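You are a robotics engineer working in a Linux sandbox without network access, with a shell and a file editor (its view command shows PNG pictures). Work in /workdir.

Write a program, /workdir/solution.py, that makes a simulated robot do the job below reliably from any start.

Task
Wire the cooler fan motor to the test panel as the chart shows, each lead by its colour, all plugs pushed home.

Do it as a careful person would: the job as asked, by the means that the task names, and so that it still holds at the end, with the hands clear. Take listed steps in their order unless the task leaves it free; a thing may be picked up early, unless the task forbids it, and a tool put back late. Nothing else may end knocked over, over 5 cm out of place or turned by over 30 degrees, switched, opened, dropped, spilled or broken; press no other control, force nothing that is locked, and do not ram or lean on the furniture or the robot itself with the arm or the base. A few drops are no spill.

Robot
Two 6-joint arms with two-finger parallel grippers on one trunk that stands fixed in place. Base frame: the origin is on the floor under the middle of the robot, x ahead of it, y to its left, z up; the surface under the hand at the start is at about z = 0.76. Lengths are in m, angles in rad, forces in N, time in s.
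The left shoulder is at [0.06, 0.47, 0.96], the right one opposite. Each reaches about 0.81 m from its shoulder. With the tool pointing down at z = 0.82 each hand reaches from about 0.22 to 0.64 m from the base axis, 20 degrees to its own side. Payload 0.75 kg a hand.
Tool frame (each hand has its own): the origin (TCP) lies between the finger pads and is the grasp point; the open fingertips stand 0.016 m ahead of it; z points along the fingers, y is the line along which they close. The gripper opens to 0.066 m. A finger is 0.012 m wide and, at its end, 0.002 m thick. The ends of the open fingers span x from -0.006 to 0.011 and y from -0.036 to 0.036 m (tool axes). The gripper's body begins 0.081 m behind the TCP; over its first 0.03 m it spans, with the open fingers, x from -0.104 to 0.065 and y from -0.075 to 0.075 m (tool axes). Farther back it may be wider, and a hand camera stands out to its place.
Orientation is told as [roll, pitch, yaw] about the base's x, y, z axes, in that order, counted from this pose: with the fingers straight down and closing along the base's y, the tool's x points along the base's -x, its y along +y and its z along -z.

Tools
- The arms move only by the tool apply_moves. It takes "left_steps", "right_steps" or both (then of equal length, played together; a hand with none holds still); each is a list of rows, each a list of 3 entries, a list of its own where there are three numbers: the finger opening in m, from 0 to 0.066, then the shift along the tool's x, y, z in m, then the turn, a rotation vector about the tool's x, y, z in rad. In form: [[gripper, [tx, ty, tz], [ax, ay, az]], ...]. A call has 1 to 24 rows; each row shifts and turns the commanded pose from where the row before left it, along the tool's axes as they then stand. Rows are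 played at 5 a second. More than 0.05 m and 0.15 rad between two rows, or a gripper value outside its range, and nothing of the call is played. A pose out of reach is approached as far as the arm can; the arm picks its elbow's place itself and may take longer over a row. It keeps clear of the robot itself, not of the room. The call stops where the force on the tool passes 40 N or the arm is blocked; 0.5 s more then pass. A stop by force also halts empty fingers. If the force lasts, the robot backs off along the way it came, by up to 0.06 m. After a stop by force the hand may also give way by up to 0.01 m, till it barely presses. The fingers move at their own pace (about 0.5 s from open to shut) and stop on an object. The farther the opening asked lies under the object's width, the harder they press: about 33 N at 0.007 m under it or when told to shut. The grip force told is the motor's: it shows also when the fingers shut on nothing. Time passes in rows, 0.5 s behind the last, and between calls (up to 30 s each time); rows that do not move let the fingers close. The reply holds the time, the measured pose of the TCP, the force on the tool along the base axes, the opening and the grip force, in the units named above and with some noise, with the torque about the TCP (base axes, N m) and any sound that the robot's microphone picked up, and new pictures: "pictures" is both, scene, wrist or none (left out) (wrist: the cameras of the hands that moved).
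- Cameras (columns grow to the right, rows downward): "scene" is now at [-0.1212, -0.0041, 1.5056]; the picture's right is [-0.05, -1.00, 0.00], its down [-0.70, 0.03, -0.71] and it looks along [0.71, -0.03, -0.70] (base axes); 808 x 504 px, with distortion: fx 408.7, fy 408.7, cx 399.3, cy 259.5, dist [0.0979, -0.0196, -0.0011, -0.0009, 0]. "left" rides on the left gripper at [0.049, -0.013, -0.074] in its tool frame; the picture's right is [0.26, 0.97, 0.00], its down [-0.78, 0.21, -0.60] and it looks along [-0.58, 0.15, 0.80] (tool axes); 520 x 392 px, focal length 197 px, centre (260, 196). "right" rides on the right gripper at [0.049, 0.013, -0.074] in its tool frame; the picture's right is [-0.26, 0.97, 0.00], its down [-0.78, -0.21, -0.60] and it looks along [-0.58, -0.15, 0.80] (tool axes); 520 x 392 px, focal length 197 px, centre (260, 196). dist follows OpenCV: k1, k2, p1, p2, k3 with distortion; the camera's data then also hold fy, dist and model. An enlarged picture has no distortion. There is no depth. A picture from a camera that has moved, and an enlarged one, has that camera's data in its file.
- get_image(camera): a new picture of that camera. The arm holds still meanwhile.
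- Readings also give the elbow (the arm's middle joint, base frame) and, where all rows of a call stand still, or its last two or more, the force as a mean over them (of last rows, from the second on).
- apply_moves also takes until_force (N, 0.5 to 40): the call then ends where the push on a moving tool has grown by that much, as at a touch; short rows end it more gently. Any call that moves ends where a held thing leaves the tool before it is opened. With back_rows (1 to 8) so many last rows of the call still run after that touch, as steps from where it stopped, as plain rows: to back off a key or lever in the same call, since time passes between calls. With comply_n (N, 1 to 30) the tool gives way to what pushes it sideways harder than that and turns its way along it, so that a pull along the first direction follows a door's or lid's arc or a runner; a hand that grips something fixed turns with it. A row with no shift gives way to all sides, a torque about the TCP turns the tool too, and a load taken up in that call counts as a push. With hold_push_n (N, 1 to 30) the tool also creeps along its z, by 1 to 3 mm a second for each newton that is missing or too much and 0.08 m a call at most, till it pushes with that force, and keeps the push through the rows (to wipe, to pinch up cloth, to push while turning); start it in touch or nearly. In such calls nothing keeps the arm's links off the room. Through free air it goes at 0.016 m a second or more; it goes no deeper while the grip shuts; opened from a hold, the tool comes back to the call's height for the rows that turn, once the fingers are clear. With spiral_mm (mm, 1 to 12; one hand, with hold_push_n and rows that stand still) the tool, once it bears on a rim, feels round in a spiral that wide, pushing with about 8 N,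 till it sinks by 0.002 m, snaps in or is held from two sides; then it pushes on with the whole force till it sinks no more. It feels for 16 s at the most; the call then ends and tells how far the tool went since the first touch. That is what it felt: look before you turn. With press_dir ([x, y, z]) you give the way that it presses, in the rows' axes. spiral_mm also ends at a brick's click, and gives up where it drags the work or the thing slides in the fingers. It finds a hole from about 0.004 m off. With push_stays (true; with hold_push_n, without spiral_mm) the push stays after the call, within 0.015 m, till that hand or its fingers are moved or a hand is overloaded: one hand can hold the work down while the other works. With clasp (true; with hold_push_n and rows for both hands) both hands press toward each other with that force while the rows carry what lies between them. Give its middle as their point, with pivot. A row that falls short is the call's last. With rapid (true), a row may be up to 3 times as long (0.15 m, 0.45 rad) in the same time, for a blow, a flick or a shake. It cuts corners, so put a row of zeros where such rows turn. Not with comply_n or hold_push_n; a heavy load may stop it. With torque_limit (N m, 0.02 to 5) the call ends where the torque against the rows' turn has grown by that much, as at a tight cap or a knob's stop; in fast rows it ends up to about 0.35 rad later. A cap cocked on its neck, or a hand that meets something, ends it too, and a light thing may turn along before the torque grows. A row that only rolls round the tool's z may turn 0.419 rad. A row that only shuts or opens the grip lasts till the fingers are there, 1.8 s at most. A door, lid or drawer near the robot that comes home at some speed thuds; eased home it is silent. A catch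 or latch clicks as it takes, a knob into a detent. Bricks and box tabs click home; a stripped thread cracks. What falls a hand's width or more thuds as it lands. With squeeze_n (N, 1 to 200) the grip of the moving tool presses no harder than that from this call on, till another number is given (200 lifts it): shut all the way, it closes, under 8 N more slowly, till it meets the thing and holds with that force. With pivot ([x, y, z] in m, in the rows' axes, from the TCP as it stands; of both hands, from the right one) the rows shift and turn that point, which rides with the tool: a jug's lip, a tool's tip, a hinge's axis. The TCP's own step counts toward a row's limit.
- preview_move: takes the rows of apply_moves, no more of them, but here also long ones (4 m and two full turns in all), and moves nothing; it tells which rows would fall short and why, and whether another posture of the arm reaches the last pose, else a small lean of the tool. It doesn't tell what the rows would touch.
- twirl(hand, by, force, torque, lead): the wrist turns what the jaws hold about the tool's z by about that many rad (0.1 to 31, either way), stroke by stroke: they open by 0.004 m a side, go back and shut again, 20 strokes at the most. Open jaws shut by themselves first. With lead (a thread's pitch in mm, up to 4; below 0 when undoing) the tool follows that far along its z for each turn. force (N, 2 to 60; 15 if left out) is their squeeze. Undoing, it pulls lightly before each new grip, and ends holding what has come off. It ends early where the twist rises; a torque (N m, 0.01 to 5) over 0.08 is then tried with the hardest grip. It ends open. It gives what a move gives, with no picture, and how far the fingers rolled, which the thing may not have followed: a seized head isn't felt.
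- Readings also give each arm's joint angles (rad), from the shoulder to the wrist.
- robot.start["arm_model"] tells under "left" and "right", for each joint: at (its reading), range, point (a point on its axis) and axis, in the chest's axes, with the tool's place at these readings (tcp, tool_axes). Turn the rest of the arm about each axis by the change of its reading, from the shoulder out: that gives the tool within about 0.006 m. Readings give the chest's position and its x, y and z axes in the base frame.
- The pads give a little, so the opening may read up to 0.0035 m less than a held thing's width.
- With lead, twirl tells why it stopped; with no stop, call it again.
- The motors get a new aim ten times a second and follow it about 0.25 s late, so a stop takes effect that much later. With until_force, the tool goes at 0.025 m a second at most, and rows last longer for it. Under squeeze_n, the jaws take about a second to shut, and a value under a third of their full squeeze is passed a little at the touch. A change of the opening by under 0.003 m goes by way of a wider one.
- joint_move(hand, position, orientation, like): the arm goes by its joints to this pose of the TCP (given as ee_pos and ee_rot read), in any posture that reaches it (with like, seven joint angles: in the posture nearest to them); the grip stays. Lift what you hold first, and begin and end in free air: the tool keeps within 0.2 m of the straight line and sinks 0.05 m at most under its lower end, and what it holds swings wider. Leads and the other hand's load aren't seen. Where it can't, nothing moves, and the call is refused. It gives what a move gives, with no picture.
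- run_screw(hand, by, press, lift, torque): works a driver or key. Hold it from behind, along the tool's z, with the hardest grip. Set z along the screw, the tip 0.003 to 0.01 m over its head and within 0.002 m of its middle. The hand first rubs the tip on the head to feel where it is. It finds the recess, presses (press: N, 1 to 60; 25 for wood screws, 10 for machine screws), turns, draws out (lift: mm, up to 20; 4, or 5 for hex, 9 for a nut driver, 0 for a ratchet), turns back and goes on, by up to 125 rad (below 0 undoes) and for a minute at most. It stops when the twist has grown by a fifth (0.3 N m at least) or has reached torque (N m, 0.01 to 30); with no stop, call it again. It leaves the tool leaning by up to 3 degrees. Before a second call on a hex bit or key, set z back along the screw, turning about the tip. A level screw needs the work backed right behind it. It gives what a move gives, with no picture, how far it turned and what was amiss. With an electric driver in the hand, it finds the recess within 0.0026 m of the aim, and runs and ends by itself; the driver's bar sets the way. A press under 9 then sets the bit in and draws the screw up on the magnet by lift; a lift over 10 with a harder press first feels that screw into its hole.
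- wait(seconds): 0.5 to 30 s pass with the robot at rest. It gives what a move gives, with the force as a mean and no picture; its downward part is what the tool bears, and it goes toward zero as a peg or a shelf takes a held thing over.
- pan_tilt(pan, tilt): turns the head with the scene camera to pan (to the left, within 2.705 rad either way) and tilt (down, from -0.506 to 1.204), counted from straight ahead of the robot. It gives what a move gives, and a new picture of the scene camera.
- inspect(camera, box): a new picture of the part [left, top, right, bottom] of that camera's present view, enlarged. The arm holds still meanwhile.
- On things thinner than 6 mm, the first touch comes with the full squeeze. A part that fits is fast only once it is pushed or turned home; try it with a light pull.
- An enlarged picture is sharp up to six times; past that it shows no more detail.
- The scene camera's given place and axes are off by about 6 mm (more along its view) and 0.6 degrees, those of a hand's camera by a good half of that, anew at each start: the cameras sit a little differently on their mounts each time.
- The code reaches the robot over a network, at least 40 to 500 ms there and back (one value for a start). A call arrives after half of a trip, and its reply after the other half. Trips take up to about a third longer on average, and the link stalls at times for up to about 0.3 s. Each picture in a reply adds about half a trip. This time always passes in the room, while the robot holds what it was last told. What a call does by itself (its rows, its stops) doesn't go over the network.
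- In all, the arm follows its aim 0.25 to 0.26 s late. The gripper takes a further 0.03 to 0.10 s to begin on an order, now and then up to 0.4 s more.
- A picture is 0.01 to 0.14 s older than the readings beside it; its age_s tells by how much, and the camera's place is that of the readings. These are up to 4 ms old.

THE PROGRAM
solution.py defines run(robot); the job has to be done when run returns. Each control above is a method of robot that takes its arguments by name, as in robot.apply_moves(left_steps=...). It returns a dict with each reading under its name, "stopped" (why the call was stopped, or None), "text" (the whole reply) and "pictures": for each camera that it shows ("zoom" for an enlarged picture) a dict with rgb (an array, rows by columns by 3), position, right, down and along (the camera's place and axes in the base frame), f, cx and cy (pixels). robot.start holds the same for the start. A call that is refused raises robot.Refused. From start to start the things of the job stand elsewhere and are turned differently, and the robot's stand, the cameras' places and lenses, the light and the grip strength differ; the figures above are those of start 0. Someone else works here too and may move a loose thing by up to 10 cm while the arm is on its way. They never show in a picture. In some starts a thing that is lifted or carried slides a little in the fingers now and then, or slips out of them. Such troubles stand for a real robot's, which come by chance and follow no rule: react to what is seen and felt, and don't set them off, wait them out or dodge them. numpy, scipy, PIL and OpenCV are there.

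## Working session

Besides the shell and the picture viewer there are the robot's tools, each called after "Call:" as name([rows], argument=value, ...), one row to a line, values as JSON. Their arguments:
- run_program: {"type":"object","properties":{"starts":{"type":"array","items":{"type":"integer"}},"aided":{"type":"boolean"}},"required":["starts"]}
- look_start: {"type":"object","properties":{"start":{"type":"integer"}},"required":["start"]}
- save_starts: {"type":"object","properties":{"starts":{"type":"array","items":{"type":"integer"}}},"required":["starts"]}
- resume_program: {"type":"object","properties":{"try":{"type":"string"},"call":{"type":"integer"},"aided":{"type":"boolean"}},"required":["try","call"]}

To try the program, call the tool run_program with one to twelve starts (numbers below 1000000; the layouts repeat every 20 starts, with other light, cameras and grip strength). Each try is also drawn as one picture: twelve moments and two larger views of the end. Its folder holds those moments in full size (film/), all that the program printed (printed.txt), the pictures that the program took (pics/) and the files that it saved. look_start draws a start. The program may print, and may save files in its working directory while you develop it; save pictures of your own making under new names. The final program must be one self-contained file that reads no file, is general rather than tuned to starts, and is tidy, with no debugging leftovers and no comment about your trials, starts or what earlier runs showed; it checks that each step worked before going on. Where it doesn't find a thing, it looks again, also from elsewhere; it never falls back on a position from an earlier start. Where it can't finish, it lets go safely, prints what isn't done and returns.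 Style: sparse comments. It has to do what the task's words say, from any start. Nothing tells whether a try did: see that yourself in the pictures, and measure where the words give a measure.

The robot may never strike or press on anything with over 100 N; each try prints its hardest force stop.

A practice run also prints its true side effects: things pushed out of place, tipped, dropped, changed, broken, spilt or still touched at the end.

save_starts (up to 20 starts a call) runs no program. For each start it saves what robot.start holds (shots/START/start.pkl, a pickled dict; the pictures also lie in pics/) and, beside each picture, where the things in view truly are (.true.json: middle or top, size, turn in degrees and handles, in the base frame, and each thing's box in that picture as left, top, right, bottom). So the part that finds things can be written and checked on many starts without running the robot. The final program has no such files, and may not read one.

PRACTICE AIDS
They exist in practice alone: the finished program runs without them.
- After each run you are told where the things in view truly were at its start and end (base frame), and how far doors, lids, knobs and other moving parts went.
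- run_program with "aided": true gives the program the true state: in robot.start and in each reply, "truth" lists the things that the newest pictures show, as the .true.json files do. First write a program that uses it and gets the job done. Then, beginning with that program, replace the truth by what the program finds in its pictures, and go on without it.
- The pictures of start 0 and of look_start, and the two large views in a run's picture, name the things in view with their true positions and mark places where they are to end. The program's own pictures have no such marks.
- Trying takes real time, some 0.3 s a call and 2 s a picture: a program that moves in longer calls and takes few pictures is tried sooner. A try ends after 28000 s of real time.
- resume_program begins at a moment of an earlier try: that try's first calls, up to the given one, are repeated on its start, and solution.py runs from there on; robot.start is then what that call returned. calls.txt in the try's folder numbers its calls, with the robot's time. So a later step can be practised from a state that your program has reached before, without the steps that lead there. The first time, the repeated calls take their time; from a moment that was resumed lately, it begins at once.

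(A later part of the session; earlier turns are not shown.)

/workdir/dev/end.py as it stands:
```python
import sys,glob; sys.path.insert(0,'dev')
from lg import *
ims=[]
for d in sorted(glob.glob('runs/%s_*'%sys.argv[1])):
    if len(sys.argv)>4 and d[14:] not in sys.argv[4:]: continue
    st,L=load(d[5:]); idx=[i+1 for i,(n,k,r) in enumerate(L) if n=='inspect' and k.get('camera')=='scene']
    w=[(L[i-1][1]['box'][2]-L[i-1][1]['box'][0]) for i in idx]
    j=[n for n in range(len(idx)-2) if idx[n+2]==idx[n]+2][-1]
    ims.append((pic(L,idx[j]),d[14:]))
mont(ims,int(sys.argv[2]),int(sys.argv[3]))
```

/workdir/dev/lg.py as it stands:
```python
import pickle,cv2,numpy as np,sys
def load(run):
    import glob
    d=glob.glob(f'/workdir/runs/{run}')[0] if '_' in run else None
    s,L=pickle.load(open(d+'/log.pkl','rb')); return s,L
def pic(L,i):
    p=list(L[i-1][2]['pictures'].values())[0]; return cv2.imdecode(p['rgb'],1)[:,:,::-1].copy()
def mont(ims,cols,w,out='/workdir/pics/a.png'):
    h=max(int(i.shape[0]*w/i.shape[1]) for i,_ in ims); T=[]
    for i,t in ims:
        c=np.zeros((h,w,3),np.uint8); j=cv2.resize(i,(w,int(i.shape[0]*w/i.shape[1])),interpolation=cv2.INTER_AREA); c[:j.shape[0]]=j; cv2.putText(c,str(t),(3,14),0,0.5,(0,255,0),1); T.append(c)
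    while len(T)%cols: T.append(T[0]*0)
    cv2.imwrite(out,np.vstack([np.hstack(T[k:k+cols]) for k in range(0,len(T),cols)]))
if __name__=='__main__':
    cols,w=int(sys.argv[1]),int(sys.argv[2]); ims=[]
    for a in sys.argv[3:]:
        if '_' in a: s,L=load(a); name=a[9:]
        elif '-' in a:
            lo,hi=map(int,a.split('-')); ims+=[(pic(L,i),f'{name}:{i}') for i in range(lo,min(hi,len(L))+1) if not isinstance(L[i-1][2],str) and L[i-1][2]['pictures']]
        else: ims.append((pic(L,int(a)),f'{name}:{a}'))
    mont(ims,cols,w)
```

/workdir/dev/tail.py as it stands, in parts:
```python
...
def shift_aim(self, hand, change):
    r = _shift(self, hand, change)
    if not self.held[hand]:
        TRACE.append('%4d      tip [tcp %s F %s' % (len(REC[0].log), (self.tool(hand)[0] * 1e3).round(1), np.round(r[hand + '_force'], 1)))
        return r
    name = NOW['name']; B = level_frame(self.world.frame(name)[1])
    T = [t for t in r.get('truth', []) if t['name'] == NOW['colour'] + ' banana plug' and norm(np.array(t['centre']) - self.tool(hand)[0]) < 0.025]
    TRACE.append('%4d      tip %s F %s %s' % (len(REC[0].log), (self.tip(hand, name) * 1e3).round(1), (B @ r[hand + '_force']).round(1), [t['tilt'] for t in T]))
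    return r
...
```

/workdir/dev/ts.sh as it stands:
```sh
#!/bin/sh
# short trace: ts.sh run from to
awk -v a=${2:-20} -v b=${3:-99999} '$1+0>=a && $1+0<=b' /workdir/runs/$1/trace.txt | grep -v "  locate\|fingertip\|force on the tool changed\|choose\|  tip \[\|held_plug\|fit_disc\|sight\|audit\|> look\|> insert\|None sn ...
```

Call:
run_program(starts=[108,102,103,109,110,113,114,116,104,105,106,115], aided=true)

```text
start 108: the program ran to its end; ended at 653 s after 415 calls; force stops 0; side effects: none; picture: runs/020_start108/film.png
truly, at the start (base frame, m): red test lead middle [0.4, -0.41, 0.763]; red banana plug middle [0.335, -0.338, 0.766], turned 28.0 degrees; red banana plug middle [0.373, -0.316, 0.766], turned 28.0 degrees; yellow test lead middle [0.397, 0.283, 0.762]; yellow banana plug middle [0.349, 0.15, 0.766], turned -12.0 degrees; yellow banana plug middle [0.392, 0.142, 0.766], turned -12.0 degrees; blue test lead middle [0.459, 0.415, 0.762]; blue banana plug middle [0.462, 0.294, 0.766], turned 11.0 degrees; blue banana plug middle [0.505, 0.303, 0.766], turned 11.0 degrees; black test lead middle [0.619, -0.447, 0.763]; black banana plug middle [0.546, -0.369, 0.766], turned 29.0 degrees; black banana plug middle [0.584, -0.347, 0.766], turned 29.0 degrees; wiring chart middle [0.553, -0.096, 0.926], turned -89.0 degrees; fan test panel middle [0.534, -0.096, 0.797], turned -89.0 degrees; cooler fan motor middle [0.525, 0.148, 0.843], turned -95.0 degrees; binding thread reel middle [0.605, -0.43, 0.785], turned 90.0 degrees
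truly, at the end (base frame, m): red test lead middle [0.368, -0.185, 0.785]; red banana plug middle [0.461, -0.161, 0.802], turned -75.0 degrees; red banana plug middle [0.461, -0.203, 0.801], turned -78.0 degrees; yellow test lead middle [0.349, 0.046, 0.794]; yellow banana plug middle [0.46, -0.119, 0.802], turned -85.0 degrees; yellow banana plug middle [0.451, 0.194, 0.802], turned -115.0 degrees; blue test lead middle [0.355, 0.049, 0.792]; blue banana plug middle [0.459, -0.077, 0.802], turned -89.0 degrees; blue banana plug middle [0.447, 0.154, 0.802], turned -158.0 degrees; black test lead middle [0.359, 0.06, 0.789]; black banana plug middle [0.456, 0.007, 0.802], turned 91.0 degrees; black banana plug middle [0.445, 0.115, 0.802], turned 86.0 degrees; oil can middle [0.6, -0.561, 0.853], turned 90.0 degrees; binding thread reel middle [0.605, -0.43, 0.785], turned 90.0 degrees
the fingers came down on something

start 102: the program ran to its end; ended at 714 s after 452 calls; force stops 0; side effects: tr black lead is still touched; picture: runs/020_start102/film.png
truly, at the start (base frame, m): red test lead middle [0.25, -0.328, 0.763]; red banana plug middle [0.247, -0.231, 0.766], turned -13.0 degrees; red banana plug middle [0.29, -0.24, 0.766], turned -13.0 degrees; yellow test lead middle [0.249, 0.434, 0.762]; yellow banana plug middle [0.243, 0.293, 0.766], turned 6.0 degrees; yellow banana plug middle [0.286, 0.298, 0.766], turned 6.0 degrees; blue test lead middle [0.401, 0.42, 0.762]; blue banana plug middle [0.411, 0.299, 0.766], turned 14.0 degrees; blue banana plug middle [0.453, 0.31, 0.766], turned 14.0 degrees; black test lead middle [0.453, -0.386, 0.763]; black banana plug middle [0.387, -0.303, 0.766], turned 26.0 degrees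; black banana plug middle [0.426, -0.284, 0.766], turned 26.0 degrees; wiring chart middle [0.41, -0.084, 0.926], turned -90.0 degrees; fan test panel middle [0.391, -0.084, 0.797], turned -90.0 degrees; cooler fan motor middle [0.376, 0.146, 0.843], turned -88.0 degrees; binding thread reel middle [0.505, -0.38, 0.785], turned 90.0 degrees
truly, at the end (base frame, m): red test lead middle [0.26, -0.208, 0.783]; red banana plug middle [0.341, -0.16, 0.802], turned -31.0 degrees; red banana plug middle [0.348, -0.201, 0.802], turned 98.0 degrees; yellow test lead middle [0.221, 0.028, 0.774]; yellow banana plug middle [0.334, -0.118, 0.802], turned -81.0 degrees; yellow banana plug middle [0.331, 0.183, 0.802], turned 117.0 degrees; blue test lead middle [0.237, 0.04, 0.793]; blue banana plug middle [0.327, -0.077, 0.802], turned -82.0 degrees; blue banana plug middle [0.333, 0.143, 0.802], turned 176.0 degrees; black test lead middle [0.225, 0.048, 0.784]; black banana plug middle [0.334, 0.103, 0.802], turned -75.0 degrees; black banana plug middle [0.313, 0.006, 0.802], turned 97.0 degrees; oil can middle [0.501, -0.512, 0.853], turned 90.0 degrees; binding thread reel middle [0.505, -0.38, 0.785], turned 90.0 degrees; wiring chart middle [0.422, -0.083, 0.926], turned -81.0 degrees; cooler fan motor middle [0.41, 0.147, 0.843], turned -87.0 degrees

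start 103: the program ran to its end; ended at 1666 s after 1024 calls; force stops 1, the hardest at 45 N; side effects: tr panel was pushed out of place; picture: runs/020_start103/film.png
truly, at the start (base frame, m): red test lead middle [0.197, -0.325, 0.762]; red banana plug middle [0.238, -0.237, 0.766], turned -42.0 degrees; red banana plug middle [0.272, -0.264, 0.766], turned -39.0 degrees; yellow test lead middle [0.283, 0.377, 0.762]; yellow banana plug middle [0.283, 0.239, 0.766], turned 2.0 degrees; yellow banana plug middle [0.327, 0.241, 0.766], turned 9.0 degrees; blue test lead middle [0.334, 0.434, 0.762]; blue banana plug middle [0.319, 0.313, 0.766], turned 42.0 degrees; blue banana plug middle [0.363, 0.316, 0.766], turned 3.0 degrees; black test lead middle [0.35, -0.357, 0.763]; black banana plug middle [0.371, -0.252, 0.766], turned -24.0 degrees; black banana plug middle [0.411, -0.27, 0.766], turned -24.0 degrees; wiring chart middle [0.41, -0.042, 0.926], turned -100.0 degrees; cooler fan motor middle [0.428, 0.194, 0.843], turned -87.0 degrees; fan test panel middle [0.39, -0.038, 0.797], turned -100.0 degrees; green motor cover middle [0.575, 0.125, 0.778], turned 90.0 degrees
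truly, at the end (base frame, m): red test lead middle [0.226, -0.017, 0.895]; red banana plug middle [0.291, -0.053, 0.875], turned -91.0 degrees; red banana plug middle [0.315, -0.019, 0.875], turned 158.0 degrees; yellow test lead middle [0.274, 0.205, 0.782]; yellow banana plug middle [0.364, 0.239, 0.802], turned 19.0 degrees; yellow banana plug middle [0.291, 0.029, 0.766], turned 175.0 degrees; blue test lead middle [0.307, 0.114, 0.803]; blue banana plug middle [0.363, 0.051, 0.876], turned -142.0 degrees; blue banana plug middle [0.365, 0.199, 0.802], turned 157.0 degrees; black test lead middle [0.319, 0.117, 0.836]; black banana plug middle [0.366, 0.159, 0.802], turned 76.0 degrees; black banana plug middle [0.411, 0.119, 0.875], turned 103.0 degrees; oil can middle [0.5, -0.51, 0.853], turned 90.0 degrees; binding thread reel middle [0.505, -0.38, 0.785], turned 90.0 degrees; cooler fan motor middle [0.443, 0.199, 0.843], turned -90.0 degrees; blue lead wire middle [0.571, -0.47, 0.761]
the yellow plug is not where it was seen
the yellow plug sits badly in the fingers
the left arm did not get through
Not done: the yellow lead is not plugged into OUT.

start 109: the program ran to its end; ended at 1233 s after 717 calls; force stops 1, the hardest at 40 N; side effects: none; picture: runs/020_start109/film.png
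truly, at the start (base frame, m): red test lead middle [0.298, -0.473, 0.763]; red banana plug middle [0.25, -0.389, 0.766], turned 15.0 degrees; red banana plug middle [0.292, -0.376, 0.766], turned 15.0 degrees; yellow test lead middle [0.295, 0.193, 0.762]; yellow banana plug middle [0.258, 0.057, 0.766], turned -7.0 degrees; yellow banana plug middle [0.302, 0.052, 0.766], turned -7.0 degrees; blue test lead middle [0.42, 0.378, 0.762]; blue banana plug middle [0.389, 0.261, 0.766], turned -6.0 degrees; blue banana plug middle [0.432, 0.257, 0.766], turned -6.0 degrees; black test lead middle [0.389, -0.45, 0.763]; black banana plug middle [0.415, -0.347, 0.766], turned -27.0 degrees; black banana plug middle [0.455, -0.367, 0.766], turned -27.0 degrees; wiring chart middle [0.41, -0.147, 0.926], turned -85.0 degrees; cooler fan motor middle [0.406, 0.088, 0.843], turned -102.0 degrees; fan test panel middle [0.39, -0.148, 0.797], turned -85.0 degrees; green motor cover middle [0.575, 0.025, 0.778], turned 90.0 degrees
truly, at the end (base frame, m): red test lead middle [0.261, -0.27, 0.787]; red banana plug middle [0.347, -0.227, 0.802], turned 63.0 degrees; red banana plug middle [0.356, -0.268, 0.802], turned -69.0 degrees; yellow test lead middle [0.274, -0.024, 0.782]; yellow banana plug middle [0.368, 0.135, 0.802], turned 129.0 degrees; yellow banana plug middle [0.336, -0.186, 0.802], turned -84.0 degrees; blue test lead middle [0.252, -0.009, 0.788]; blue banana plug middle [0.325, -0.146, 0.802], turned -77.0 degrees; blue banana plug middle [0.36, 0.096, 0.802], turned 92.0 degrees; black test lead middle [0.236, 0.012, 0.801]; black banana plug middle [0.306, -0.064, 0.802], turned 104.0 degrees; black banana plug middle [0.352, 0.057, 0.802], turned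 -102.0 degrees; wiring chart middle [0.422, -0.144, 0.926], turned -76.0 degrees; binding thread reel middle [0.505, -0.48, 0.785], turned 90.0 degrees; oil can middle [0.5, -0.61, 0.853], turned 90.0 degrees; fan test panel middle [0.404, -0.148, 0.797], turned -76.0 degrees
truly, parts that move: grey motor shaft turns from 0 (shut) to 360 (open) degrees: 0.1 at the start, 0.1 to 0.1 on the way, 0.1 at the end
the black plug is not where it was seen
the black plug is not where it was seen
the right arm did not get through

start 110: the program ran to its end; ended at 884 s after 454 calls; force stops 0; side effects: none; picture: runs/020_start110/film.png
truly, at the start (base frame, m): red test lead middle [0.319, -0.45, 0.763]; red banana plug middle [0.285, -0.358, 0.766], turned 6.0 degrees; red banana plug middle [0.328, -0.353, 0.766], turned 6.0 degrees; yellow test lead middle [0.292, 0.259, 0.762]; yellow banana plug middle [0.223, 0.136, 0.766], turned -21.0 degrees; yellow banana plug middle [0.265, 0.12, 0.766], turned -21.0 degrees; blue test lead middle [0.471, 0.415, 0.762]; blue banana plug middle [0.403, 0.32, 0.766], turned -35.0 degrees; blue banana plug middle [0.439, 0.295, 0.766], turned -35.0 degrees; black test lead middle [0.456, -0.461, 0.763]; black banana plug middle [0.458, -0.357, 0.766], turned -9.0 degrees; black banana plug middle [0.501, -0.363, 0.766], turned -8.0 degrees; wiring chart middle [0.426, -0.11, 0.926], turned -86.0 degrees; fan test panel middle [0.407, -0.112, 0.797], turned -86.0 degrees; cooler fan motor middle [0.401, 0.117, 0.843], turned -95.0 degrees; binding thread reel middle [0.505, -0.43, 0.785], turned 90.0 degrees
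truly, at the end (base frame, m): red test lead middle [0.271, -0.229, 0.786]; red banana plug middle [0.358, -0.189, 0.802], turned -75.0 degrees; red banana plug middle [0.366, -0.23, 0.802], turned 41.0 degrees; yellow test lead middle [0.252, 0.021, 0.793]; yellow banana plug middle [0.349, -0.148, 0.802], turned -75.0 degrees; yellow banana plug middle [0.36, 0.162, 0.802], turned 123.0 degrees; blue test lead middle [0.258, 0.02, 0.792]; blue banana plug middle [0.34, -0.107, 0.802], turned -79.0 degrees; blue banana plug middle [0.355, 0.123, 0.802], turned 89.0 degrees; black test lead middle [0.24, 0.028, 0.784]; black banana plug middle [0.352, 0.083, 0.802], turned -71.0 degrees; black banana plug middle [0.324, -0.025, 0.802], turned 90.0 degrees; oil can middle [0.5, -0.56, 0.853], turned 90.0 degrees; binding thread reel middle [0.507, -0.438, 0.785], turned 77.0 degrees; wiring chart middle [0.436, -0.109, 0.926], turned -78.0 degrees; blue lead wire middle [0.571, -0.52, 0.761]
truly, parts that move: grey motor shaft turns from 0 (shut) to 360 (open) degrees: 0.1 at the start, 0.1 to 0.1 on the way, 0.1 at the end

start 113: the program ran to its end; ended at 672 s after 456 calls; force stops 0; side effects: none; picture: runs/020_start113/film.png
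truly, at the start (base frame, m): red test lead middle [0.274, -0.39, 0.763]; red banana plug middle [0.269, -0.293, 0.766], turned -12.0 degrees; red banana plug middle [0.312, -0.301, 0.766], turned -12.0 degrees; yellow test lead middle [0.305, 0.463, 0.762]; yellow banana plug middle [0.258, 0.33, 0.766], turned -11.0 degrees; yellow banana plug middle [0.301, 0.322, 0.766], turned -11.0 degrees; blue test lead middle [0.429, 0.456, 0.762]; blue banana plug middle [0.407, 0.336, 0.766], turned -1.0 degrees; blue banana plug middle [0.451, 0.336, 0.766], turned -1.0 degrees; black test lead middle [0.373, -0.346, 0.763]; black banana plug middle [0.363, -0.24, 0.766], turned -8.0 degrees; black banana plug middle [0.407, -0.245, 0.766], turned -8.0 degrees; wiring chart middle [0.426, -0.037, 0.926], turned -86.0 degrees; fan test panel middle [0.406, -0.038, 0.797], turned -86.0 degrees; cooler fan motor middle [0.4, 0.204, 0.843], turned -84.0 degrees; binding thread reel middle [0.505, -0.38, 0.785], turned 90.0 degrees
truly, at the end (base frame, m): red test lead middle [0.273, -0.161, 0.786]; red banana plug middle [0.358, -0.118, 0.802], turned -75.0 degrees; red banana plug middle [0.368, -0.159, 0.802], turned 68.0 degrees; yellow test lead middle [0.239, 0.074, 0.78]; yellow banana plug middle [0.347, -0.078, 0.802], turned -77.0 degrees; yellow banana plug middle [0.35, 0.24, 0.802], turned -110.0 degrees; blue test lead middle [0.247, 0.077, 0.781]; blue banana plug middle [0.338, -0.037, 0.802], turned -83.0 degrees; blue banana plug middle [0.354, 0.201, 0.802], turned -84.0 degrees; black test lead middle [0.241, 0.104, 0.784]; black banana plug middle [0.358, 0.161, 0.802], turned 109.0 degrees; black banana plug middle [0.318, 0.045, 0.802], turned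 103.0 degrees; oil can middle [0.5, -0.51, 0.853], turned 90.0 degrees; binding thread reel middle [0.505, -0.38, 0.785], turned 90.0 degrees; cooler fan motor middle [0.43, 0.209, 0.843], turned -84.0 degrees; blue lead wire middle [0.571, -0.47, 0.761]
truly, parts that move: grey motor shaft turns from 0 (shut) to 360 (open) degrees: 0.1 at the start, 0.1 to 0.1 on the way, 0.1 at the end

start 114: the program ran to its end; ended at 670 s after 445 calls; force stops 0; side effects: none; picture: runs/020_start114/film.png
truly, at the start (base frame, m): red test lead middle [0.286, -0.412, 0.763]; red banana plug middle [0.244, -0.324, 0.766], turned 11.0 degrees; red banana plug middle [0.287, -0.315, 0.766], turned 11.0 degrees; yellow test lead middle [0.242, 0.371, 0.762]; yellow banana plug middle [0.226, 0.23, 0.766], turned 1.0 degrees; yellow banana plug middle [0.27, 0.232, 0.766], turned 1.0 degrees; blue test lead middle [0.42, 0.415, 0.762]; blue banana plug middle [0.356, 0.312, 0.766], turned -23.0 degrees; blue banana plug middle [0.397, 0.295, 0.766], turned -23.0 degrees; black test lead middle [0.416, -0.397, 0.763]; black banana plug middle [0.376, -0.298, 0.766], turned 8.0 degrees; black banana plug middle [0.42, -0.29, 0.766], turned 9.0 degrees; wiring chart middle [0.427, -0.101, 0.926], turned -90.0 degrees; cooler fan motor middle [0.389, 0.135, 0.843], turned -87.0 degrees; fan test panel middle [0.407, -0.101, 0.797], turned -90.0 degrees; green motor cover middle [0.575, 0.075, 0.778], turned 90.0 degrees
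truly, at the end (base frame, m): red test lead middle [0.258, -0.204, 0.785]; red banana plug middle [0.346, -0.171, 0.802], turned -82.0 degrees; red banana plug middle [0.35, -0.212, 0.802], turned 109.0 degrees; yellow test lead middle [0.257, 0.041, 0.795]; yellow banana plug middle [0.342, -0.129, 0.802], turned -84.0 degrees; yellow banana plug middle [0.346, 0.174, 0.802], turned 98.0 degrees; blue test lead middle [0.248, 0.034, 0.795]; blue banana plug middle [0.338, -0.087, 0.802], turned -85.0 degrees; blue banana plug middle [0.348, 0.134, 0.802], turned -89.0 degrees; black test lead middle [0.241, 0.041, 0.786]; black banana plug middle [0.351, 0.094, 0.802], turned -87.0 degrees; black banana plug middle [0.331, -0.003, 0.802], turned 94.0 degrees; oil can middle [0.5, -0.56, 0.853], turned 90.0 degrees; binding thread reel middle [0.505, -0.43, 0.785], turned 90.0 degrees; wiring chart middle [0.434, -0.1, 0.926], turned -85.0 degrees; cooler fan motor middle [0.426, 0.138, 0.843], turned -87.0 degrees

start 116: the program ran to its end; ended at 774 s after 426 calls; force stops 0; side effects: none; picture: runs/020_start116/film.png
truly, at the start (base frame, m): red test lead middle [0.301, -0.483, 0.763]; red banana plug middle [0.269, -0.391, 0.766], turned 5.0 degrees; red banana plug middle [0.312, -0.386, 0.766], turned 5.0 degrees; yellow test lead middle [0.212, 0.294, 0.762]; yellow banana plug middle [0.267, 0.163, 0.766], turned -148.0 degrees; yellow banana plug middle [0.305, 0.187, 0.766], turned -137.0 degrees; blue test lead middle [0.465, 0.359, 0.762]; blue banana plug middle [0.413, 0.249, 0.766], turned -16.0 degrees; blue banana plug middle [0.455, 0.238, 0.766], turned -16.0 degrees; black test lead middle [0.457, -0.469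, 0.763]; black banana plug middle [0.402, -0.38, 0.766], turned 23.0 degrees; black banana plug middle [0.442, -0.363, 0.766], turned 23.0 degrees; wiring chart middle [0.426, -0.159, 0.926], turned -86.0 degrees; cooler fan motor middle [0.4, 0.069, 0.843], turned -94.0 degrees; fan test panel middle [0.407, -0.161, 0.797], turned -86.0 degrees; green motor cover middle [0.575, 0.025, 0.778], turned 90.0 degrees
truly, at the end (base frame, m): red test lead middle [0.274, -0.28, 0.786]; red banana plug middle [0.36, -0.238, 0.802], turned -74.0 degrees; red banana plug middle [0.369, -0.279, 0.802], turned -74.0 degrees; yellow test lead middle [0.257, -0.029, 0.794]; yellow banana plug middle [0.35, -0.197, 0.802], turned -78.0 degrees; yellow banana plug middle [0.371, 0.117, 0.802], turned 98.0 degrees; blue test lead middle [0.26, -0.027, 0.79]; blue banana plug middle [0.341, -0.156, 0.802], turned -77.0 degrees; blue banana plug middle [0.369, 0.077, 0.802], turned 92.0 degrees; black test lead middle [0.247, -0.015, 0.789]; black banana plug middle [0.366, 0.037, 0.802], turned -69.0 degrees; black banana plug middle [0.323, -0.074, 0.802], turned 71.0 degrees; wiring chart middle [0.438, -0.157, 0.926], turned -77.0 degrees; binding thread reel middle [0.505, -0.48, 0.785], turned 90.0 degrees; oil can middle [0.5, -0.61, 0.853], turned 90.0 degrees; fan test panel middle [0.419, -0.16, 0.797], turned -77.0 degrees
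truly, parts that move: grey motor shaft turns from 0 (shut) to 360 (open) degrees: 0.1 at the start, 0.1 to 0.1 on the way, 0.1 at the end

start 104: the program ran to its end; ended at 1078 s after 654 calls; force stops 0; side effects: none; picture: runs/020_start104/film.png
truly, at the start (base frame, m): red test lead middle [0.422, -0.425, 0.763]; red banana plug middle [0.396, -0.332, 0.766], turned 1.0 degrees; red banana plug middle [0.44, -0.33, 0.766], turned 1.0 degrees; yellow test lead middle [0.501, 0.351, 0.762]; yellow banana plug middle [0.415, 0.238, 0.766], turned -28.0 degrees; yellow banana plug middle [0.453, 0.217, 0.766], turned -29.0 degrees; blue test lead middle [0.384, 0.242, 0.765]; blue banana plug middle [0.406, 0.123, 0.766], turned 21.0 degrees; blue banana plug middle [0.446, 0.141, 0.766], turned 21.0 degrees; black test lead middle [0.608, -0.461, 0.763]; black banana plug middle [0.559, -0.369, 0.766], turned 21.0 degrees; black banana plug middle [0.6, -0.353, 0.766], turned 21.0 degrees; wiring chart middle [0.574, -0.14, 0.926], turned -96.0 degrees; fan test panel middle [0.554, -0.138, 0.797], turned -96.0 degrees; cooler fan motor middle [0.569, 0.1, 0.843], turned -94.0 degrees
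truly, at the end (base frame, m): red test lead middle [0.379, -0.204, 0.786]; red banana plug middle [0.473, -0.192, 0.802], turned -93.0 degrees; red banana plug middle [0.469, -0.234, 0.802], turned 67.0 degrees; yellow test lead middle [0.422, 0.131, 0.791]; yellow banana plug middle [0.425, -0.042, 0.775], turned 85.0 degrees; yellow banana plug middle [0.495, 0.145, 0.802], turned -138.0 degrees; blue test lead middle [0.385, 0.02, 0.789]; blue banana plug middle [0.483, -0.109, 0.802], turned -97.0 degrees; blue banana plug middle [0.491, 0.105, 0.802], turned 150.0 degrees; black test lead middle [0.39, 0.03, 0.785]; black banana plug middle [0.489, 0.065, 0.802], turned -86.0 degrees; black banana plug middle [0.492, -0.025, 0.802], turned 82.0 degrees
the yellow plug is not where it was seen
the yellow plug is not where it was seen
the yellow plug is not where it was seen
the yellow plug is not where it was seen
the yellow plug is not where it was seen
the yellow plug is not where it was seen
the yellow plug is not where it was seen
Not done: the yellow lead is not plugged into OUT.

start 105: the program ran to its end; ended at 605 s after 375 calls; force stops 0; side effects: none; picture: runs/020_start105/film.png
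truly, at the start (base frame, m): red test lead middle [0.354, -0.327, 0.763]; red banana plug middle [0.348, -0.23, 0.766], turned -11.0 degrees; red banana plug middle [0.392, -0.238, 0.766], turned -11.0 degrees; yellow test lead middle [0.463, 0.397, 0.766]; yellow banana plug middle [0.362, 0.301, 0.766], turned -36.0 degrees; yellow banana plug middle [0.397, 0.275, 0.766], turned -37.0 degrees; blue test lead middle [0.401, 0.462, 0.762]; blue banana plug middle [0.451, 0.352, 0.766], turned 35.0 degrees; blue banana plug middle [0.487, 0.377, 0.766], turned 32.0 degrees; black test lead middle [0.418, -0.41, 0.763]; black banana plug middle [0.446, -0.308, 0.766], turned -29.0 degrees; black banana plug middle [0.485, -0.328, 0.766], turned -29.0 degrees; wiring chart middle [0.525, -0.044, 0.926], turned -80.0 degrees; fan test panel middle [0.505, -0.048, 0.797], turned -80.0 degrees; cooler fan motor middle [0.512, 0.186, 0.843], turned -83.0 degrees; binding thread reel middle [0.605, -0.38, 0.785], turned 90.0 degrees
truly, at the end (base frame, m): red test lead middle [0.356, -0.162, 0.785]; red banana plug middle [0.442, -0.124, 0.802], turned -76.0 degrees; red banana plug middle [0.451, -0.165, 0.802], turned -72.0 degrees; yellow test lead middle [0.32, 0.062, 0.776]; yellow banana plug middle [0.435, -0.082, 0.802], turned -80.0 degrees; yellow banana plug middle [0.431, 0.217, 0.802], turned 111.0 degrees; blue test lead middle [0.33, 0.074, 0.79]; blue banana plug middle [0.427, -0.041, 0.802], turned -80.0 degrees; blue banana plug middle [0.436, 0.177, 0.802], turned 109.0 degrees; black test lead middle [0.326, 0.083, 0.788]; black banana plug middle [0.441, 0.137, 0.802], turned -68.0 degrees; black banana plug middle [0.412, 0.042, 0.802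], turned 99.0 degrees; oil can middle [0.6, -0.51, 0.853], turned 90.0 degrees; binding thread reel middle [0.605, -0.38, 0.785], turned 90.0 degrees

start 106: the program ran to its end; ended at 646 s after 431 calls; force stops 0; side effects: none; picture: runs/020_start106/film.png
truly, at the start (base frame, m): red test lead middle [0.331, -0.378, 0.763]; red banana plug middle [0.307, -0.284, 0.766], turned -1.0 degrees; red banana plug middle [0.351, -0.283, 0.766], turned -1.0 degrees; yellow test lead middle [0.411, 0.431, 0.762]; yellow banana plug middle [0.313, 0.33, 0.766], turned -36.0 degrees; yellow banana plug middle [0.348, 0.304, 0.766], turned -31.0 degrees; blue test lead middle [0.478, 0.459, 0.764]; blue banana plug middle [0.459, 0.34, 0.766], turned -6.0 degrees; blue banana plug middle [0.494, 0.339, 0.766], turned 1.0 degrees; black test lead middle [0.497, -0.343, 0.763]; black banana plug middle [0.471, -0.24, 0.766], turned 1.0 degrees; black banana plug middle [0.515, -0.238, 0.766], turned 1.0 degrees; wiring chart middle [0.483, -0.034, 0.926], turned -86.0 degrees; fan test panel middle [0.463, -0.036, 0.797], turned -86.0 degrees; cooler fan motor middle [0.465, 0.185, 0.843], turned -90.0 degrees; binding thread reel middle [0.555, -0.38, 0.785], turned 90.0 degrees
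truly, at the end (base frame, m): red test lead middle [0.303, -0.132, 0.785]; red banana plug middle [0.394, -0.104, 0.802], turned 57.0 degrees; red banana plug middle [0.396, -0.146, 0.801], turned -5.0 degrees; yellow test lead middle [0.282, 0.09, 0.798]; yellow banana plug middle [0.391, -0.062, 0.802], turned -82.0 degrees; yellow banana plug middle [0.388, 0.225, 0.802], turned 101.0 degrees; blue test lead middle [0.29, 0.097, 0.794]; blue banana plug middle [0.386, -0.02, 0.802], turned -85.0 degrees; blue banana plug middle [0.387, 0.185, 0.802], turned -125.0 degrees; black test lead middle [0.281, 0.101, 0.79]; black banana plug middle [0.387, 0.145, 0.802], turned -101.0 degrees; black banana plug middle [0.38, 0.063, 0.802], turned 93.0 degrees; oil can middle [0.55, -0.51, 0.853], turned 90.0 degrees; binding thread reel middle [0.555, -0.38, 0.785], turned 90.0 degrees; cooler fan motor middle [0.465, 0.185, 0.843], turned -90.0 degrees
truly, parts that move: grey motor shaft turns from 0 (shut) to 360 (open) degrees: 0.1 at the start, 0.1 to 0.1 on the way, 0.1 at the end

start 115: the program ran to its end; ended at 628 s after 409 calls; force stops 0; side effects: none; picture: runs/020_start115/film.png
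truly, at the start (base frame, m): red test lead middle [0.268, -0.363, 0.763]; red banana plug middle [0.302, -0.272, 0.766], turned -35.0 degrees; red banana plug middle [0.338, -0.296, 0.766], turned -35.0 degrees; yellow test lead middle [0.415, 0.452, 0.762]; yellow banana plug middle [0.328, 0.34, 0.766], turned -30.0 degrees; yellow banana plug middle [0.366, 0.319, 0.766], turned -29.0 degrees; blue test lead middle [0.511, 0.46, 0.764]; blue banana plug middle [0.462, 0.352, 0.766], turned 150.0 degrees; blue banana plug middle [0.504, 0.344, 0.766], turned -92.0 degrees; black test lead middle [0.502, -0.403, 0.763]; black banana plug middle [0.498, -0.297, 0.766], turned -11.0 degrees; black banana plug middle [0.541, -0.305, 0.766], turned -11.0 degrees; wiring chart middle [0.457, -0.043, 0.926], turned -96.0 degrees; fan test panel middle [0.437, -0.041, 0.797], turned -96.0 degrees; cooler fan motor middle [0.458, 0.204, 0.843], turned -95.0 degrees; binding thread reel middle [0.555, -0.38, 0.785], turned 90.0 degrees
truly, at the end (base frame, m): red test lead middle [0.261, -0.107, 0.787]; red banana plug middle [0.356, -0.095, 0.802], turned -72.0 degrees; red banana plug middle [0.351, -0.137, 0.802], turned 108.0 degrees; yellow test lead middle [0.268, 0.112, 0.773]; yellow banana plug middle [0.361, -0.054, 0.802], turned -96.0 degrees; yellow banana plug middle [0.384, 0.251, 0.802], turned -143.0 degrees; blue test lead middle [0.288, 0.108, 0.785]; blue banana plug middle [0.364, -0.012, 0.802], turned -93.0 degrees; blue banana plug middle [0.381, 0.211, 0.802], turned 55.0 degrees; black test lead middle [0.276, 0.128, 0.784]; black banana plug middle [0.377, 0.171, 0.802], turned 89.0 degrees; black banana plug middle [0.374, 0.072, 0.802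], turned 83.0 degrees; oil can middle [0.55, -0.51, 0.853], turned 90.0 degrees; binding thread reel middle [0.555, -0.38, 0.785], turned 90.0 degrees; cooler fan motor middle [0.458, 0.204, 0.843], turned -95.0 degrees
truly, parts that move: grey motor shaft turns from 0 (shut) to 360 (open) degrees: 0.1 at the start, 0.1 to 0.1 on the way, 0.1 at the end
```

```bash
cd /workdir; for r in 102 103 104 105 106 108 109 110 113 114 115 116; do echo -n "$r: "; grep -h "  push (" runs/020_start$r/trace.txt | awk '{printf "%s%s ", $1, ($NF=="True"?"+":"-")}'; echo; done; dev/ts.sh 020_start103 20 1100 | grep -v "push (.*True\|next_lead\|LEAD" | head -90
```

```text
102: 61+ 103+ 147+ 186+ 237+ 278+ 315- 340+ 385+ 
103: 61+ 104+ 151+ 190+ 240+ 286+ 326- 349+ 399+ 440+ 595+ 655+ 716+ 776+ 841+ 897+ 955+ 1011+ 
104: 60+ 111+ 173+ 222+ 264+ 308+ 373- 395+ 460+ 526+ 580+ 642+ 
105: 64+ 103+ 148+ 184+ 234+ 284+ 327+ 363+ 
106: 64+ 103+ 154+ 204+ 241- 261- 287+ 331+ 382+ 419+ 
108: 61+ 101+ 143- 171+ 211+ 284+ 322+ 365+ 403+ 
109: 60+ 115+ 161+ 205+ 253+ 325- 357- 403+ 445+ 488+ 555+ 611+ 651+ 
110: 64+ 111+ 170+ 220+ 266+ 309+ 351+ 389+ 
113: 63+ 100+ 144+ 192+ 254- 278+ 316+ 356+ 392+ 
114: 59- 82+ 121+ 177+ 223+ 266+ 305+ 343+ 382+ 
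115: 61+ 100+ 144+ 186+ 231- 270+ 309+ 349+ 397+ 
116: 64+ 104+ 151+ 194+ 237+ 286+ 324+ 360+ 
 23 > pick (yellow, 1.7 left t16 s0 [284.1 242.7 765.8],[0.03 -1. 0. ],0.98) RUN))
 28 td -> -0.0014
 31 > hang (left, yellow, RUN, 0)
 67 > pick (yellow, 1.1 right t26 s12 [268.8 -44. 765.8],[-0.04 -1. -0. ],1.00) OUT))
 73 td -> -0.0042
 110 > pick (blue, 0.9 left t21 s0 [364.4 319. 765.8],[0.04 -1. 0.01],0.99) START))
 115 td -> -0.0023
 118 > hang (left, blue, START, 0)
 157 > pick (blue, 0.6 left t26 s0 [265.9 7.1 765.8],[0.18 -0.98 -0. ],1.00) 2.5 uF))
 162 td -> -0.0007
 196 > pick (black, 4.5 right t26 s0 [409. -271.3 765.9],[0.4 0.92 0. ],0.90) N))
 201 td -> -0.0010
 204 > hang (right, black, N, 0)
 246 > pick (black, 3.5 left t26 s24 [297.4 165.3 765.8],[0.94 0.33 -0.01],0.95) COM))
 252 STRAYS 12 blocking 0 t>=14 h 40-44
 253 td -> -0.0017
 280 > regrip (left, COM)
 292 > pick (red, 4.9 right t26 s36 [270.2 -266.3 765.8],[0.62 0.79 -0. ],0.95) IN))
 297 td -> -0.0007
 326 push (right, IN, [-0. 0.0003]) -> False
 355 > unplug (IN)
 368 ! None pop 
 369 pull (right, IN) -> True
 371 > hang (right, red, IN, 0)
 405 > pick (red, 0.6 right t26 s0 [290.1 -255.1 765.8],[0.84 -0.54 -0.01],1.00) L))
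 410 td -> -0.0011
 446 UNITS coo(428,194|-87)
 446 > make_room (motor)
 471 UNITS coo(441,194|-88)
 471 > make_room (panel)
 502 UNITS coo(441,194|-88)
 502 > search (yellow)
 505 > pick (yellow, 7.9 right t26 s0 [287.9 -91.4 765.8],[0.82 -0.57 -0. ],0.66) OUT))
 507 spot SETBACK the yellow plug is not where it was seen
 511 > search (yellow)
 516 > unplug (RUN)
 532 ! None pop 
 533 pull (left, RUN) -> True
 535 > hang (left, yellow, RUN, 0.0300)
 546 > lay (left, yellow)
 550 td -> 0.0012
 556 > pick (yellow, 0.3 left t21 s0 [316.4 287.6 765.8],[0.47 0.88 -0. ],1.00) RUN))
 561 td -> -0.0022
 564 > hang (left, yellow, RUN, -0.0200)
 601 > search (yellow)
 606 > unplug (RUN)
 622 ! None pop 
 623 pull (left, RUN) -> True
 625 > hang (left, yellow, RUN, 0)
 661 > search (yellow)
 666 > unplug (RUN)
 682 ! None pop 
 683 pull (left, RUN) -> True
 685 > hang (left, yellow, RUN, 0.0300)
 722 > search (yellow)
 727 > unplug (RUN)
 743 ! None pop 
 744 pull (left, RUN) -> True
 746 > hang (left, yellow, RUN, -0.0200)
 782 > search (yellow)
 787 > unplug (RUN)
 803 ! None pop 
 804 pull (left, RUN) -> True
 806 > hang (left, yellow, RUN, 0)
 809 ! None pop 
 847 > unplug (COM)
 862 ! None pop 
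 863 pull (left, COM) -> True
 888 > regrip (left, COM)
 903 > search (yellow)
 906 > unplug (RUN)
 922 ! None pop 
 923 pull (left, RUN) -> True
 925 > hang (left, yellow, RUN, 0.0300)
 961 > unplug (RUN)
 979 ! None pop 
 980 pull (left, RUN) -> True
 982 > hang (left, yellow, RUN, -0.0200)
1017 > pick (yellow, 24.3 left t10 s-12 [302.9 38.7 765.8],[0.12 -0.99 -0. ],0.97) None))
1020 ! stopped in row 4 (left hand): the force on the tool passed its limit at 45 N (the readings are from aft
```

View /workdir/runs/020_start103/film.png

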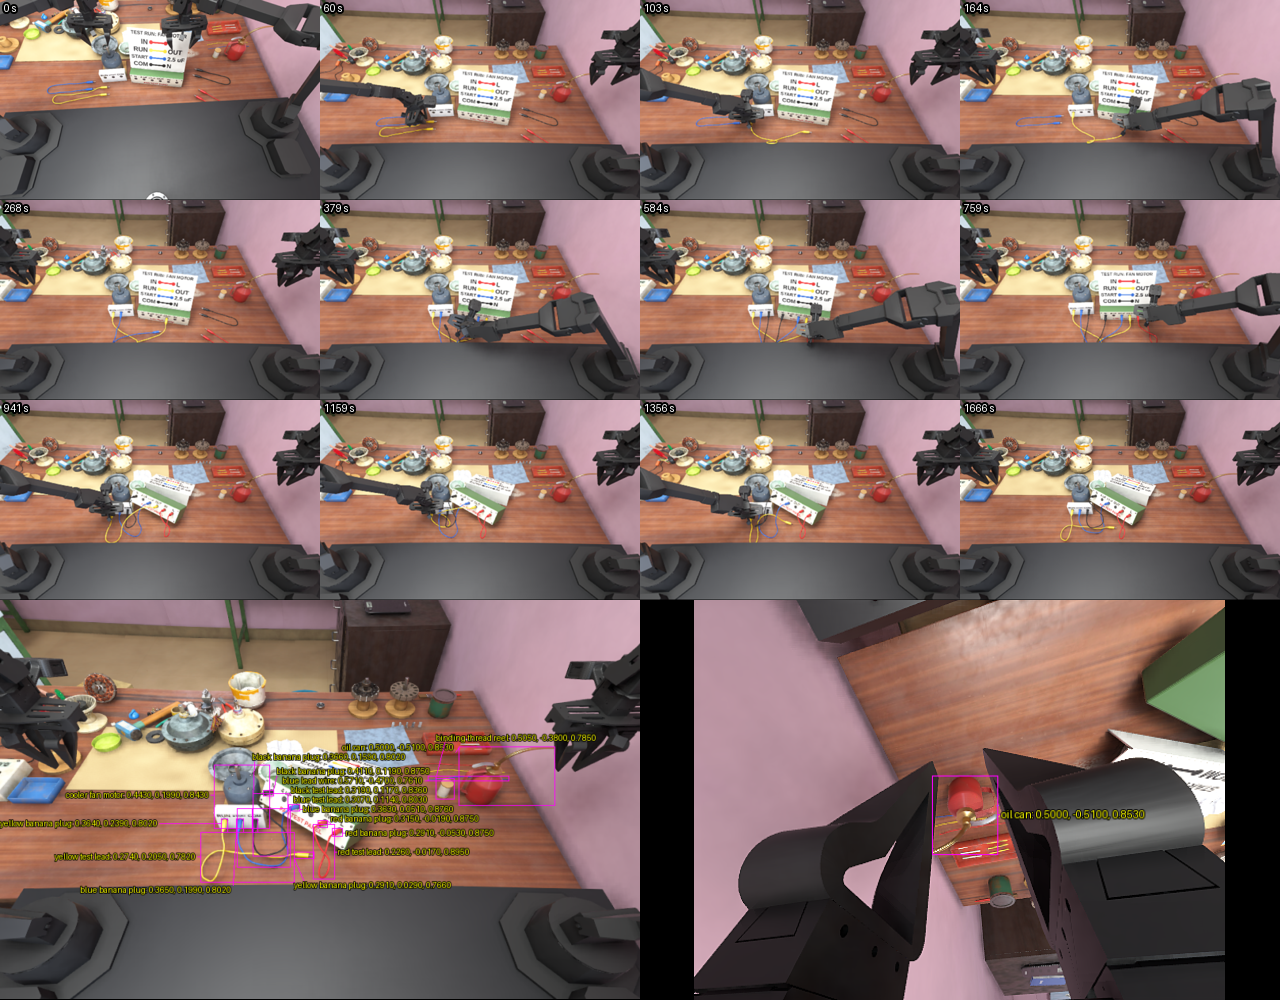

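```bash
cd /workdir && awk '$1+0>=440 && $1+0<=517' runs/020_start103/trace.txt | grep -v "tip \[" | cut -c1-260; python3 dev/lg.py 2 700 020_start103 500-502
```

```text
 440   push (right, L, [-0.      0.0003]) -> True
 442 > look ()
 446   locate ((view, view, view)) -> True
 446   TRUTH bla(336,78,42|90) bla(352,150,42|90) blu(321,-4,42|90) blu(351,190,42|90) red(298,-129,42|91) red(306,-87,42|90) yel(313,-46,42|91) yel(349,230,42|91)
 446   UNITS coo(428,194|-87)
 446   LEAD red (176,-165,22) (177,-165,27) (263,-80,40) (282,-83,42)
 446   LEAD yel (238,-22,37) (289,-41,42) (289,217,35) (325,229,42)
 446   LEAD blu (181,159,36) (235,49,34) (297,0,42) (327,189,42)
 446   LEAD bla (182,114,15) (184,150,21) (312,82,42) (328,149,42)
 446   audit () -> None
 446   next_lead () -> None
 446 > make_room (motor)
 467 > look ()
 471   locate ((view, view, view)) -> True
 471   TRUTH bla(336,78,42|90) bla(364,151,42|90) blu(321,-4,42|90) blu(364,191,42|90) red(298,-129,42|91) red(306,-87,42|90) yel(313,-46,42|91) yel(362,231,42|90)
 471   UNITS coo(441,194|-88)
 471   LEAD red (176,-165,22) (177,-165,27) (263,-80,40) (282,-83,42)
 471   LEAD yel (239,-20,37) (289,-41,42) (302,218,35) (338,229,42)
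 471   LEAD blu (189,117,6) (189,162,33) (297,0,42) (340,190,42)
 471   LEAD bla (192,126,8) (199,166,12) (312,82,42) (340,150,42)
 471   socketed (view, COM) -> Plug([366.  150.9 802. ],[1.   0.04 0.  ],0.79)
 471   socketed (view, COM) -> Plug([366.  150.8 802. ],[1.   0.04 0.  ],0.81)
 471   audit () -> None
 471   next_lead () -> None
 471 > make_room (panel)
 498 > look ()
 502   locate ((view, view, view)) -> False
 502   TRUTH bla(330,62,42|90) bla(364,151,42|90) blu(330,-22,42|90) blu(364,191,42|90) red(330,-106,42|90) red(331,-148,42|90) yel(330,-64,42|91) yel(362,231,42|91)
 502   UNITS coo(441,194|-88)
 502   LEAD red (201,-180,13) (203,-186,27) (307,-149,42) (307,-106,42)
 502   LEAD yel (263,-50,37) (306,-64,42) (307,219,36) (338,229,42)
 502   LEAD blu (204,148,38) (251,10,39) (306,-22,42) (340,190,42)
 502   LEAD bla (196,110,4) (199,154,8) (306,62,42) (340,150,42)
 502   socketed (view, OUT) -> Plug([343.2 -53.3 802. ],[ 1.   -0.09  0.  ],0.05)
 502   socketed (view, COM) -> Plug([366.3 150.6 802. ],[1.   0.04 0.  ],0.79)
 502   socketed (view, COM) -> Plug([366.2 150.6 802. ],[1.   0.04 0.  ],0.81)
 502   socketed (view, OUT) -> Plug([343.2 -53.2 802. ],[ 1.   -0.09  0.  ],0.02)
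 502   audit () -> None
 502   next_lead () -> yellow
 502   loose_plugs (yellow, (view, view, view)) -> ()
 502 > search (yellow)
 504   loose_plugs (yellow, (view)) -> (Plug([287.9 -91.4 765.8],[ 0.82 -0.57 -0.  ],0.66))
 505   choose (yellow, (Plug([287.9 -91.4 765.8],[ 0.82 -0.57 -0.  ],0.66)), (Plug([287.9 -91.4 765.8],[ 0.82 -0.57 -0.  ],0.66))) -> Plan(7.9 right t26 s0 Plug([287.9 -91.4 765.8],[ 0.82 -0.57 -0.  ],0.66) OUT)
 505 > pick (yellow, Plan(7.9 right t26 s0 Plug([287.9 -91.4 765.8],[ 0.82 -0.57 -0.  ],0.66) OUT))
 507   spot SETBACK the yellow plug is not where it was seen
 507   pick SETBACK the yellow plug is not where it was seen
 507 > recover ()
 507 > look ()
 511   locate ((view, view, view)) -> False
 511   TRUTH bla(330,62,42|90) bla(364,151,42|90) blu(330,-22,42|90) blu(364,191,42|90) red(330,-106,42|90) red(331,-148,42|90) yel(330,-64,42|91) yel(362,231,42|91)
 511   socketed (view, COM) -> Plug([366.3 150.6 802. ],[1.   0.04 0.  ],0.79)
 511   socketed (view, COM) -> Plug([366.2 150.6 802. ],[1.   0.04 0.  ],0.81)
 511   audit () -> None
 511   next_lead () -> yellow
 511   loose_plugs (yellow, (view, view, view)) -> ()
 511 > search (yellow)
 513   loose_plugs (yellow, (view)) -> ()
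 515   loose_plugs (yellow, (view)) -> (Plug([283.7 173.7 765.8],[-0.82 -0.58 -0.  ],0.65))
 516   choose (yellow, (Plug([283.7 173.7 765.8],[-0.82 -0.58 -0.  ],0.65)), (Plug([283.7 173.7 765.8],[-0.82 -0.58 -0.  ],0.65))) -> None
 516 > unplug (RUN)
```

```bash
cd /workdir && grep -h "LEAD\|UNITS\|make_room" runs/020_start102/trace.txt | cut -c1-200; for r in 109 110 113 114 116 115; do echo $r; grep -h "LEAD" runs/020_start$r/trace.txt | tail -4 | cut -c6-200; done; python3 dev/end.py 020 3 660
```

```text
 391   UNITS coo(376,146|-88)
 391   LEAD red (180,-188,47) (192,-224,32) (291,-189,41) (292,-146,42)
 391   LEAD yel (200,143,12) (220,-76,22) (273,182,42) (292,-104,42)
 391   LEAD blu (177,83,6) (229,-35,26) (275,142,42) (292,-62,42)
 391   LEAD bla (157,68,-2) (164,23,-7) (277,102,42) (293,22,42)
 391 > make_room (motor)
 422   UNITS coo(410,147|-87)
 422   LEAD red (180,-188,47) (192,-224,32) (291,-188,42) (292,-146,42)
 422   LEAD yel (219,-68,21) (223,145,19) (292,-104,42) (307,182,42)
 422   LEAD blu (195,92,10) (230,-31,28) (292,-62,42) (309,142,42)
 422   LEAD bla (169,42,2) (170,82,6) (293,22,42) (310,102,42)
 422 > make_room (panel)
 452   UNITS coo(410,147|-87)
 452   LEAD red (205,-217,18) (220,-246,10) (317,-164,42) (324,-205,42)
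 452   LEAD yel (230,142,22) (243,-96,28) (307,182,42) (310,-122,42)
 452   LEAD blu (199,80,17) (249,-56,31) (303,-80,42) (309,142,42)
 452   LEAD bla (169,64,9) (175,20,7) (289,2,42) (311,102,42)
109
  LEAD red (205,-269,11) (214,-301,12) (323,-233,42) (333,-274,42)
  LEAD yel (284,-185,36) (313,-192,42) (317,136,37) (344,139,42)
  LEAD blu (251,91,35) (264,-137,42) (302,-151,42) (336,100,42)
  LEAD bla (188,-7,43) (224,65,38) (282,-70,42) (328,61,42)
110
  LEAD red (213,-231,8) (223,-259,11) (334,-194,42) (343,-235,42)
  LEAD yel (234,145,44) (286,-142,45) (325,-153,42) (336,165,42)
  LEAD blu (214,67,29) (279,-96,38) (317,-111,42) (331,125,42)
  LEAD bla (182,8,6) (193,51,13) (300,-30,42) (328,85,42)
113
  LEAD red (217,-160,10) (225,-192,12) (335,-124,42) (345,-165,42)
  LEAD yel (255,195,25) (264,-63,31) (324,-83,42) (326,238,42)
  LEAD blu (251,-21,26) (259,164,26) (315,-42,42) (330,198,42)
  LEAD bla (186,91,5) (201,137,11) (295,39,42) (334,158,42)
114
  LEAD red (201,-199,17) (210,-232,17) (322,-173,42) (326,-215,42)
  LEAD yel (225,142,71) (279,-117,41) (318,-131,42) (322,173,42)
  LEAD blu (208,77,23) (261,-62,35) (314,-89,42) (324,133,42)
  LEAD bla (184,57,14) (186,16,12) (307,-6,42) (327,93,42)
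116
  LEAD red (219,-279,8) (226,-311,13) (336,-244,42) (346,-285,42)
  LEAD yel (252,85,56) (285,-186,42) (327,-202,42) (347,119,42)
  LEAD blu (253,58,44) (273,-142,41) (318,-162,42) (345,79,42)
  LEAD bla (191,-32,17) (207,16,24) (299,-80,42) (342,39,42)
115
  LEAD red (206,-120,12) (209,-87,11) (327,-135,42) (333,-93,42)
  LEAD yel (260,207,21) (272,-8,30) (337,-51,42) (360,253,42)
  LEAD blu (307,8,40) (318,201,39) (340,-9,42) (358,213,42)
  LEAD bla (223,108,4) (223,152,10) (350,74,42) (354,173,43)
```

```bash
cd /workdir && for r in 109 103; do echo $r; awk '/make_room \(panel/{f=1} f&&/> look/{exit} f' runs/020_start$r/trace.txt | sed 's/  */ /g; s/tip \[tcp//; s/\[ /[/g' | cut -c1-70 | paste - - | cut -c1-150; done
```

```text
109
 687 > make_room (panel)	 690  [309. -273.1 821.1] F [-1.6 -2.4 -2. ]
 691  [311.9 -272.3 821.6] F [-2.3 -2.3 -1.5]	 692  [313.7 -272.2 821.9] F [-1.3 -0.3 -5.5]
 693  [318. -271.4 823.1] F [-3. -1.6 -1.3]	 694  [319.3 -271.1 823.2] F [-4.4 -2.5 0.8]
 695  [319.3 -270.7 822.6] F [-6.4 -1.9 0.2]	 696  [319.3 -270.2 822.4] F [-7.9 -1.1 -0.8]
 697  [319.4 -270.3 822.4] F [-12.8 -2.2 1.8]	 698  [319.5 -270.3 822.2] F [-13.3 -4.3 1.6]
 699  [319.9 -270.1 822.5] F [-15.8 -4.5 3.8]	 700  [320.9 -270.5 822.8] F [-18.6 -4.4 1.6]
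 701  [323. -270.9 822.8] F [-18.9 -4.1 2.5]	 702  [327. -271.5 823.8] F [-19.8 -6.6 6.6]
 703  [330.2 -271.5 824.4] F [-17.7 -8.4 4.4]	 704  [333.6 -272.2 824.9] F [-18.2 -8. 4. ]
 705  [336.5 -272.2 824.9] F [-21.4 -10.2 5.5]	 706  [338.8 -272.6 825.1] F [-20.3 -8.3 7.2]
 707  [341.5 -272.3 825. ] F [-20.3 -8.9 7.2]	 708  [344.8 -272.8 825.3] F [-20.9 -7.9 5.3]
 709  [347.9 -273.1 825.5] F [-21.1 -8.4 7.1]	 710  [352. -272.8 825.4] F [-21.5 -10.5 6.4]
 711 ! stopped in row 2 (right hand): the force on the tool passed its	 711  [352.6 -275.6 824.5] F [-0.8 -1.4 -0.3]
 712  [353.2 -278.4 823. ] F [-2.2 -3.8 2.9]	
103
 471 > make_room (panel)	 474  [284.6 -143.4 823. ] F [0. 2.9 1.7]
 475  [287.1 -145.2 822.8] F [-0.7 1.5 1.2]	 476  [289.8 -147. 822.9] F [-0.9 -2. 0.4]
 477  [292.8 -146.3 824. ] F [-1.6 -4.9 0.5]	 478  [295.6 -146.6 824.9] F [-1.5 -4. 1.3]
 479  [296.8 -145.4 825.4] F [-3.5 -5.4 2.5]	 480  [297.2 -144.2 825.3] F [-5. -5.5 1.5]
 481  [297.3 -144.3 825.2] F [-6.7 -4.3 2.1]	 482  [297.4 -143.9 825. ] F [-10.3 -1.3 1. ]
 483  [297.6 -143.7 825.1] F [-12. -4.6 2.4]	 484  [297.5 -143.6 825.5] F [-14.7 -3.2 2.6]
 485  [297.7 -142.9 825.5] F [-15.5 -0.4 1.8]	 486  [300.5 -144.8 825.4] F [-15.5 -2. 1.1]
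 487  [303.6 -147. 825.5] F [-15. -1.2 1.3]	 488  [306.6 -148.6 825.8] F [-16.9 -2.6 1.6]
 489  [309.7 -149.8 825.5] F [-17.3 -3.4 3.1]	 490  [313.1 -150.4 826. ] F [-18.2 -4.4 3.8]
 491  [315. -151.3 825.8] F [-18. -3.8 2.9]	 492  [318.7 -152. 825. ] F [-19. -5.2 3.3]
 493  [321.8 -153.4 825.2] F [-16.9 -5. 2.8]	 494  [325.4 -154.7 825.2] F [-20.4 -4.5 3.6]
 495  [329. -154.2 825.8] F [-17.8 -6.4 3.6]	 496  [332.1 -155.7 826. ] F [-19.1 -5.4 4. ]
 497  [332.1 -157.4 824.8] F [0.2 0.6 0.3]	
```

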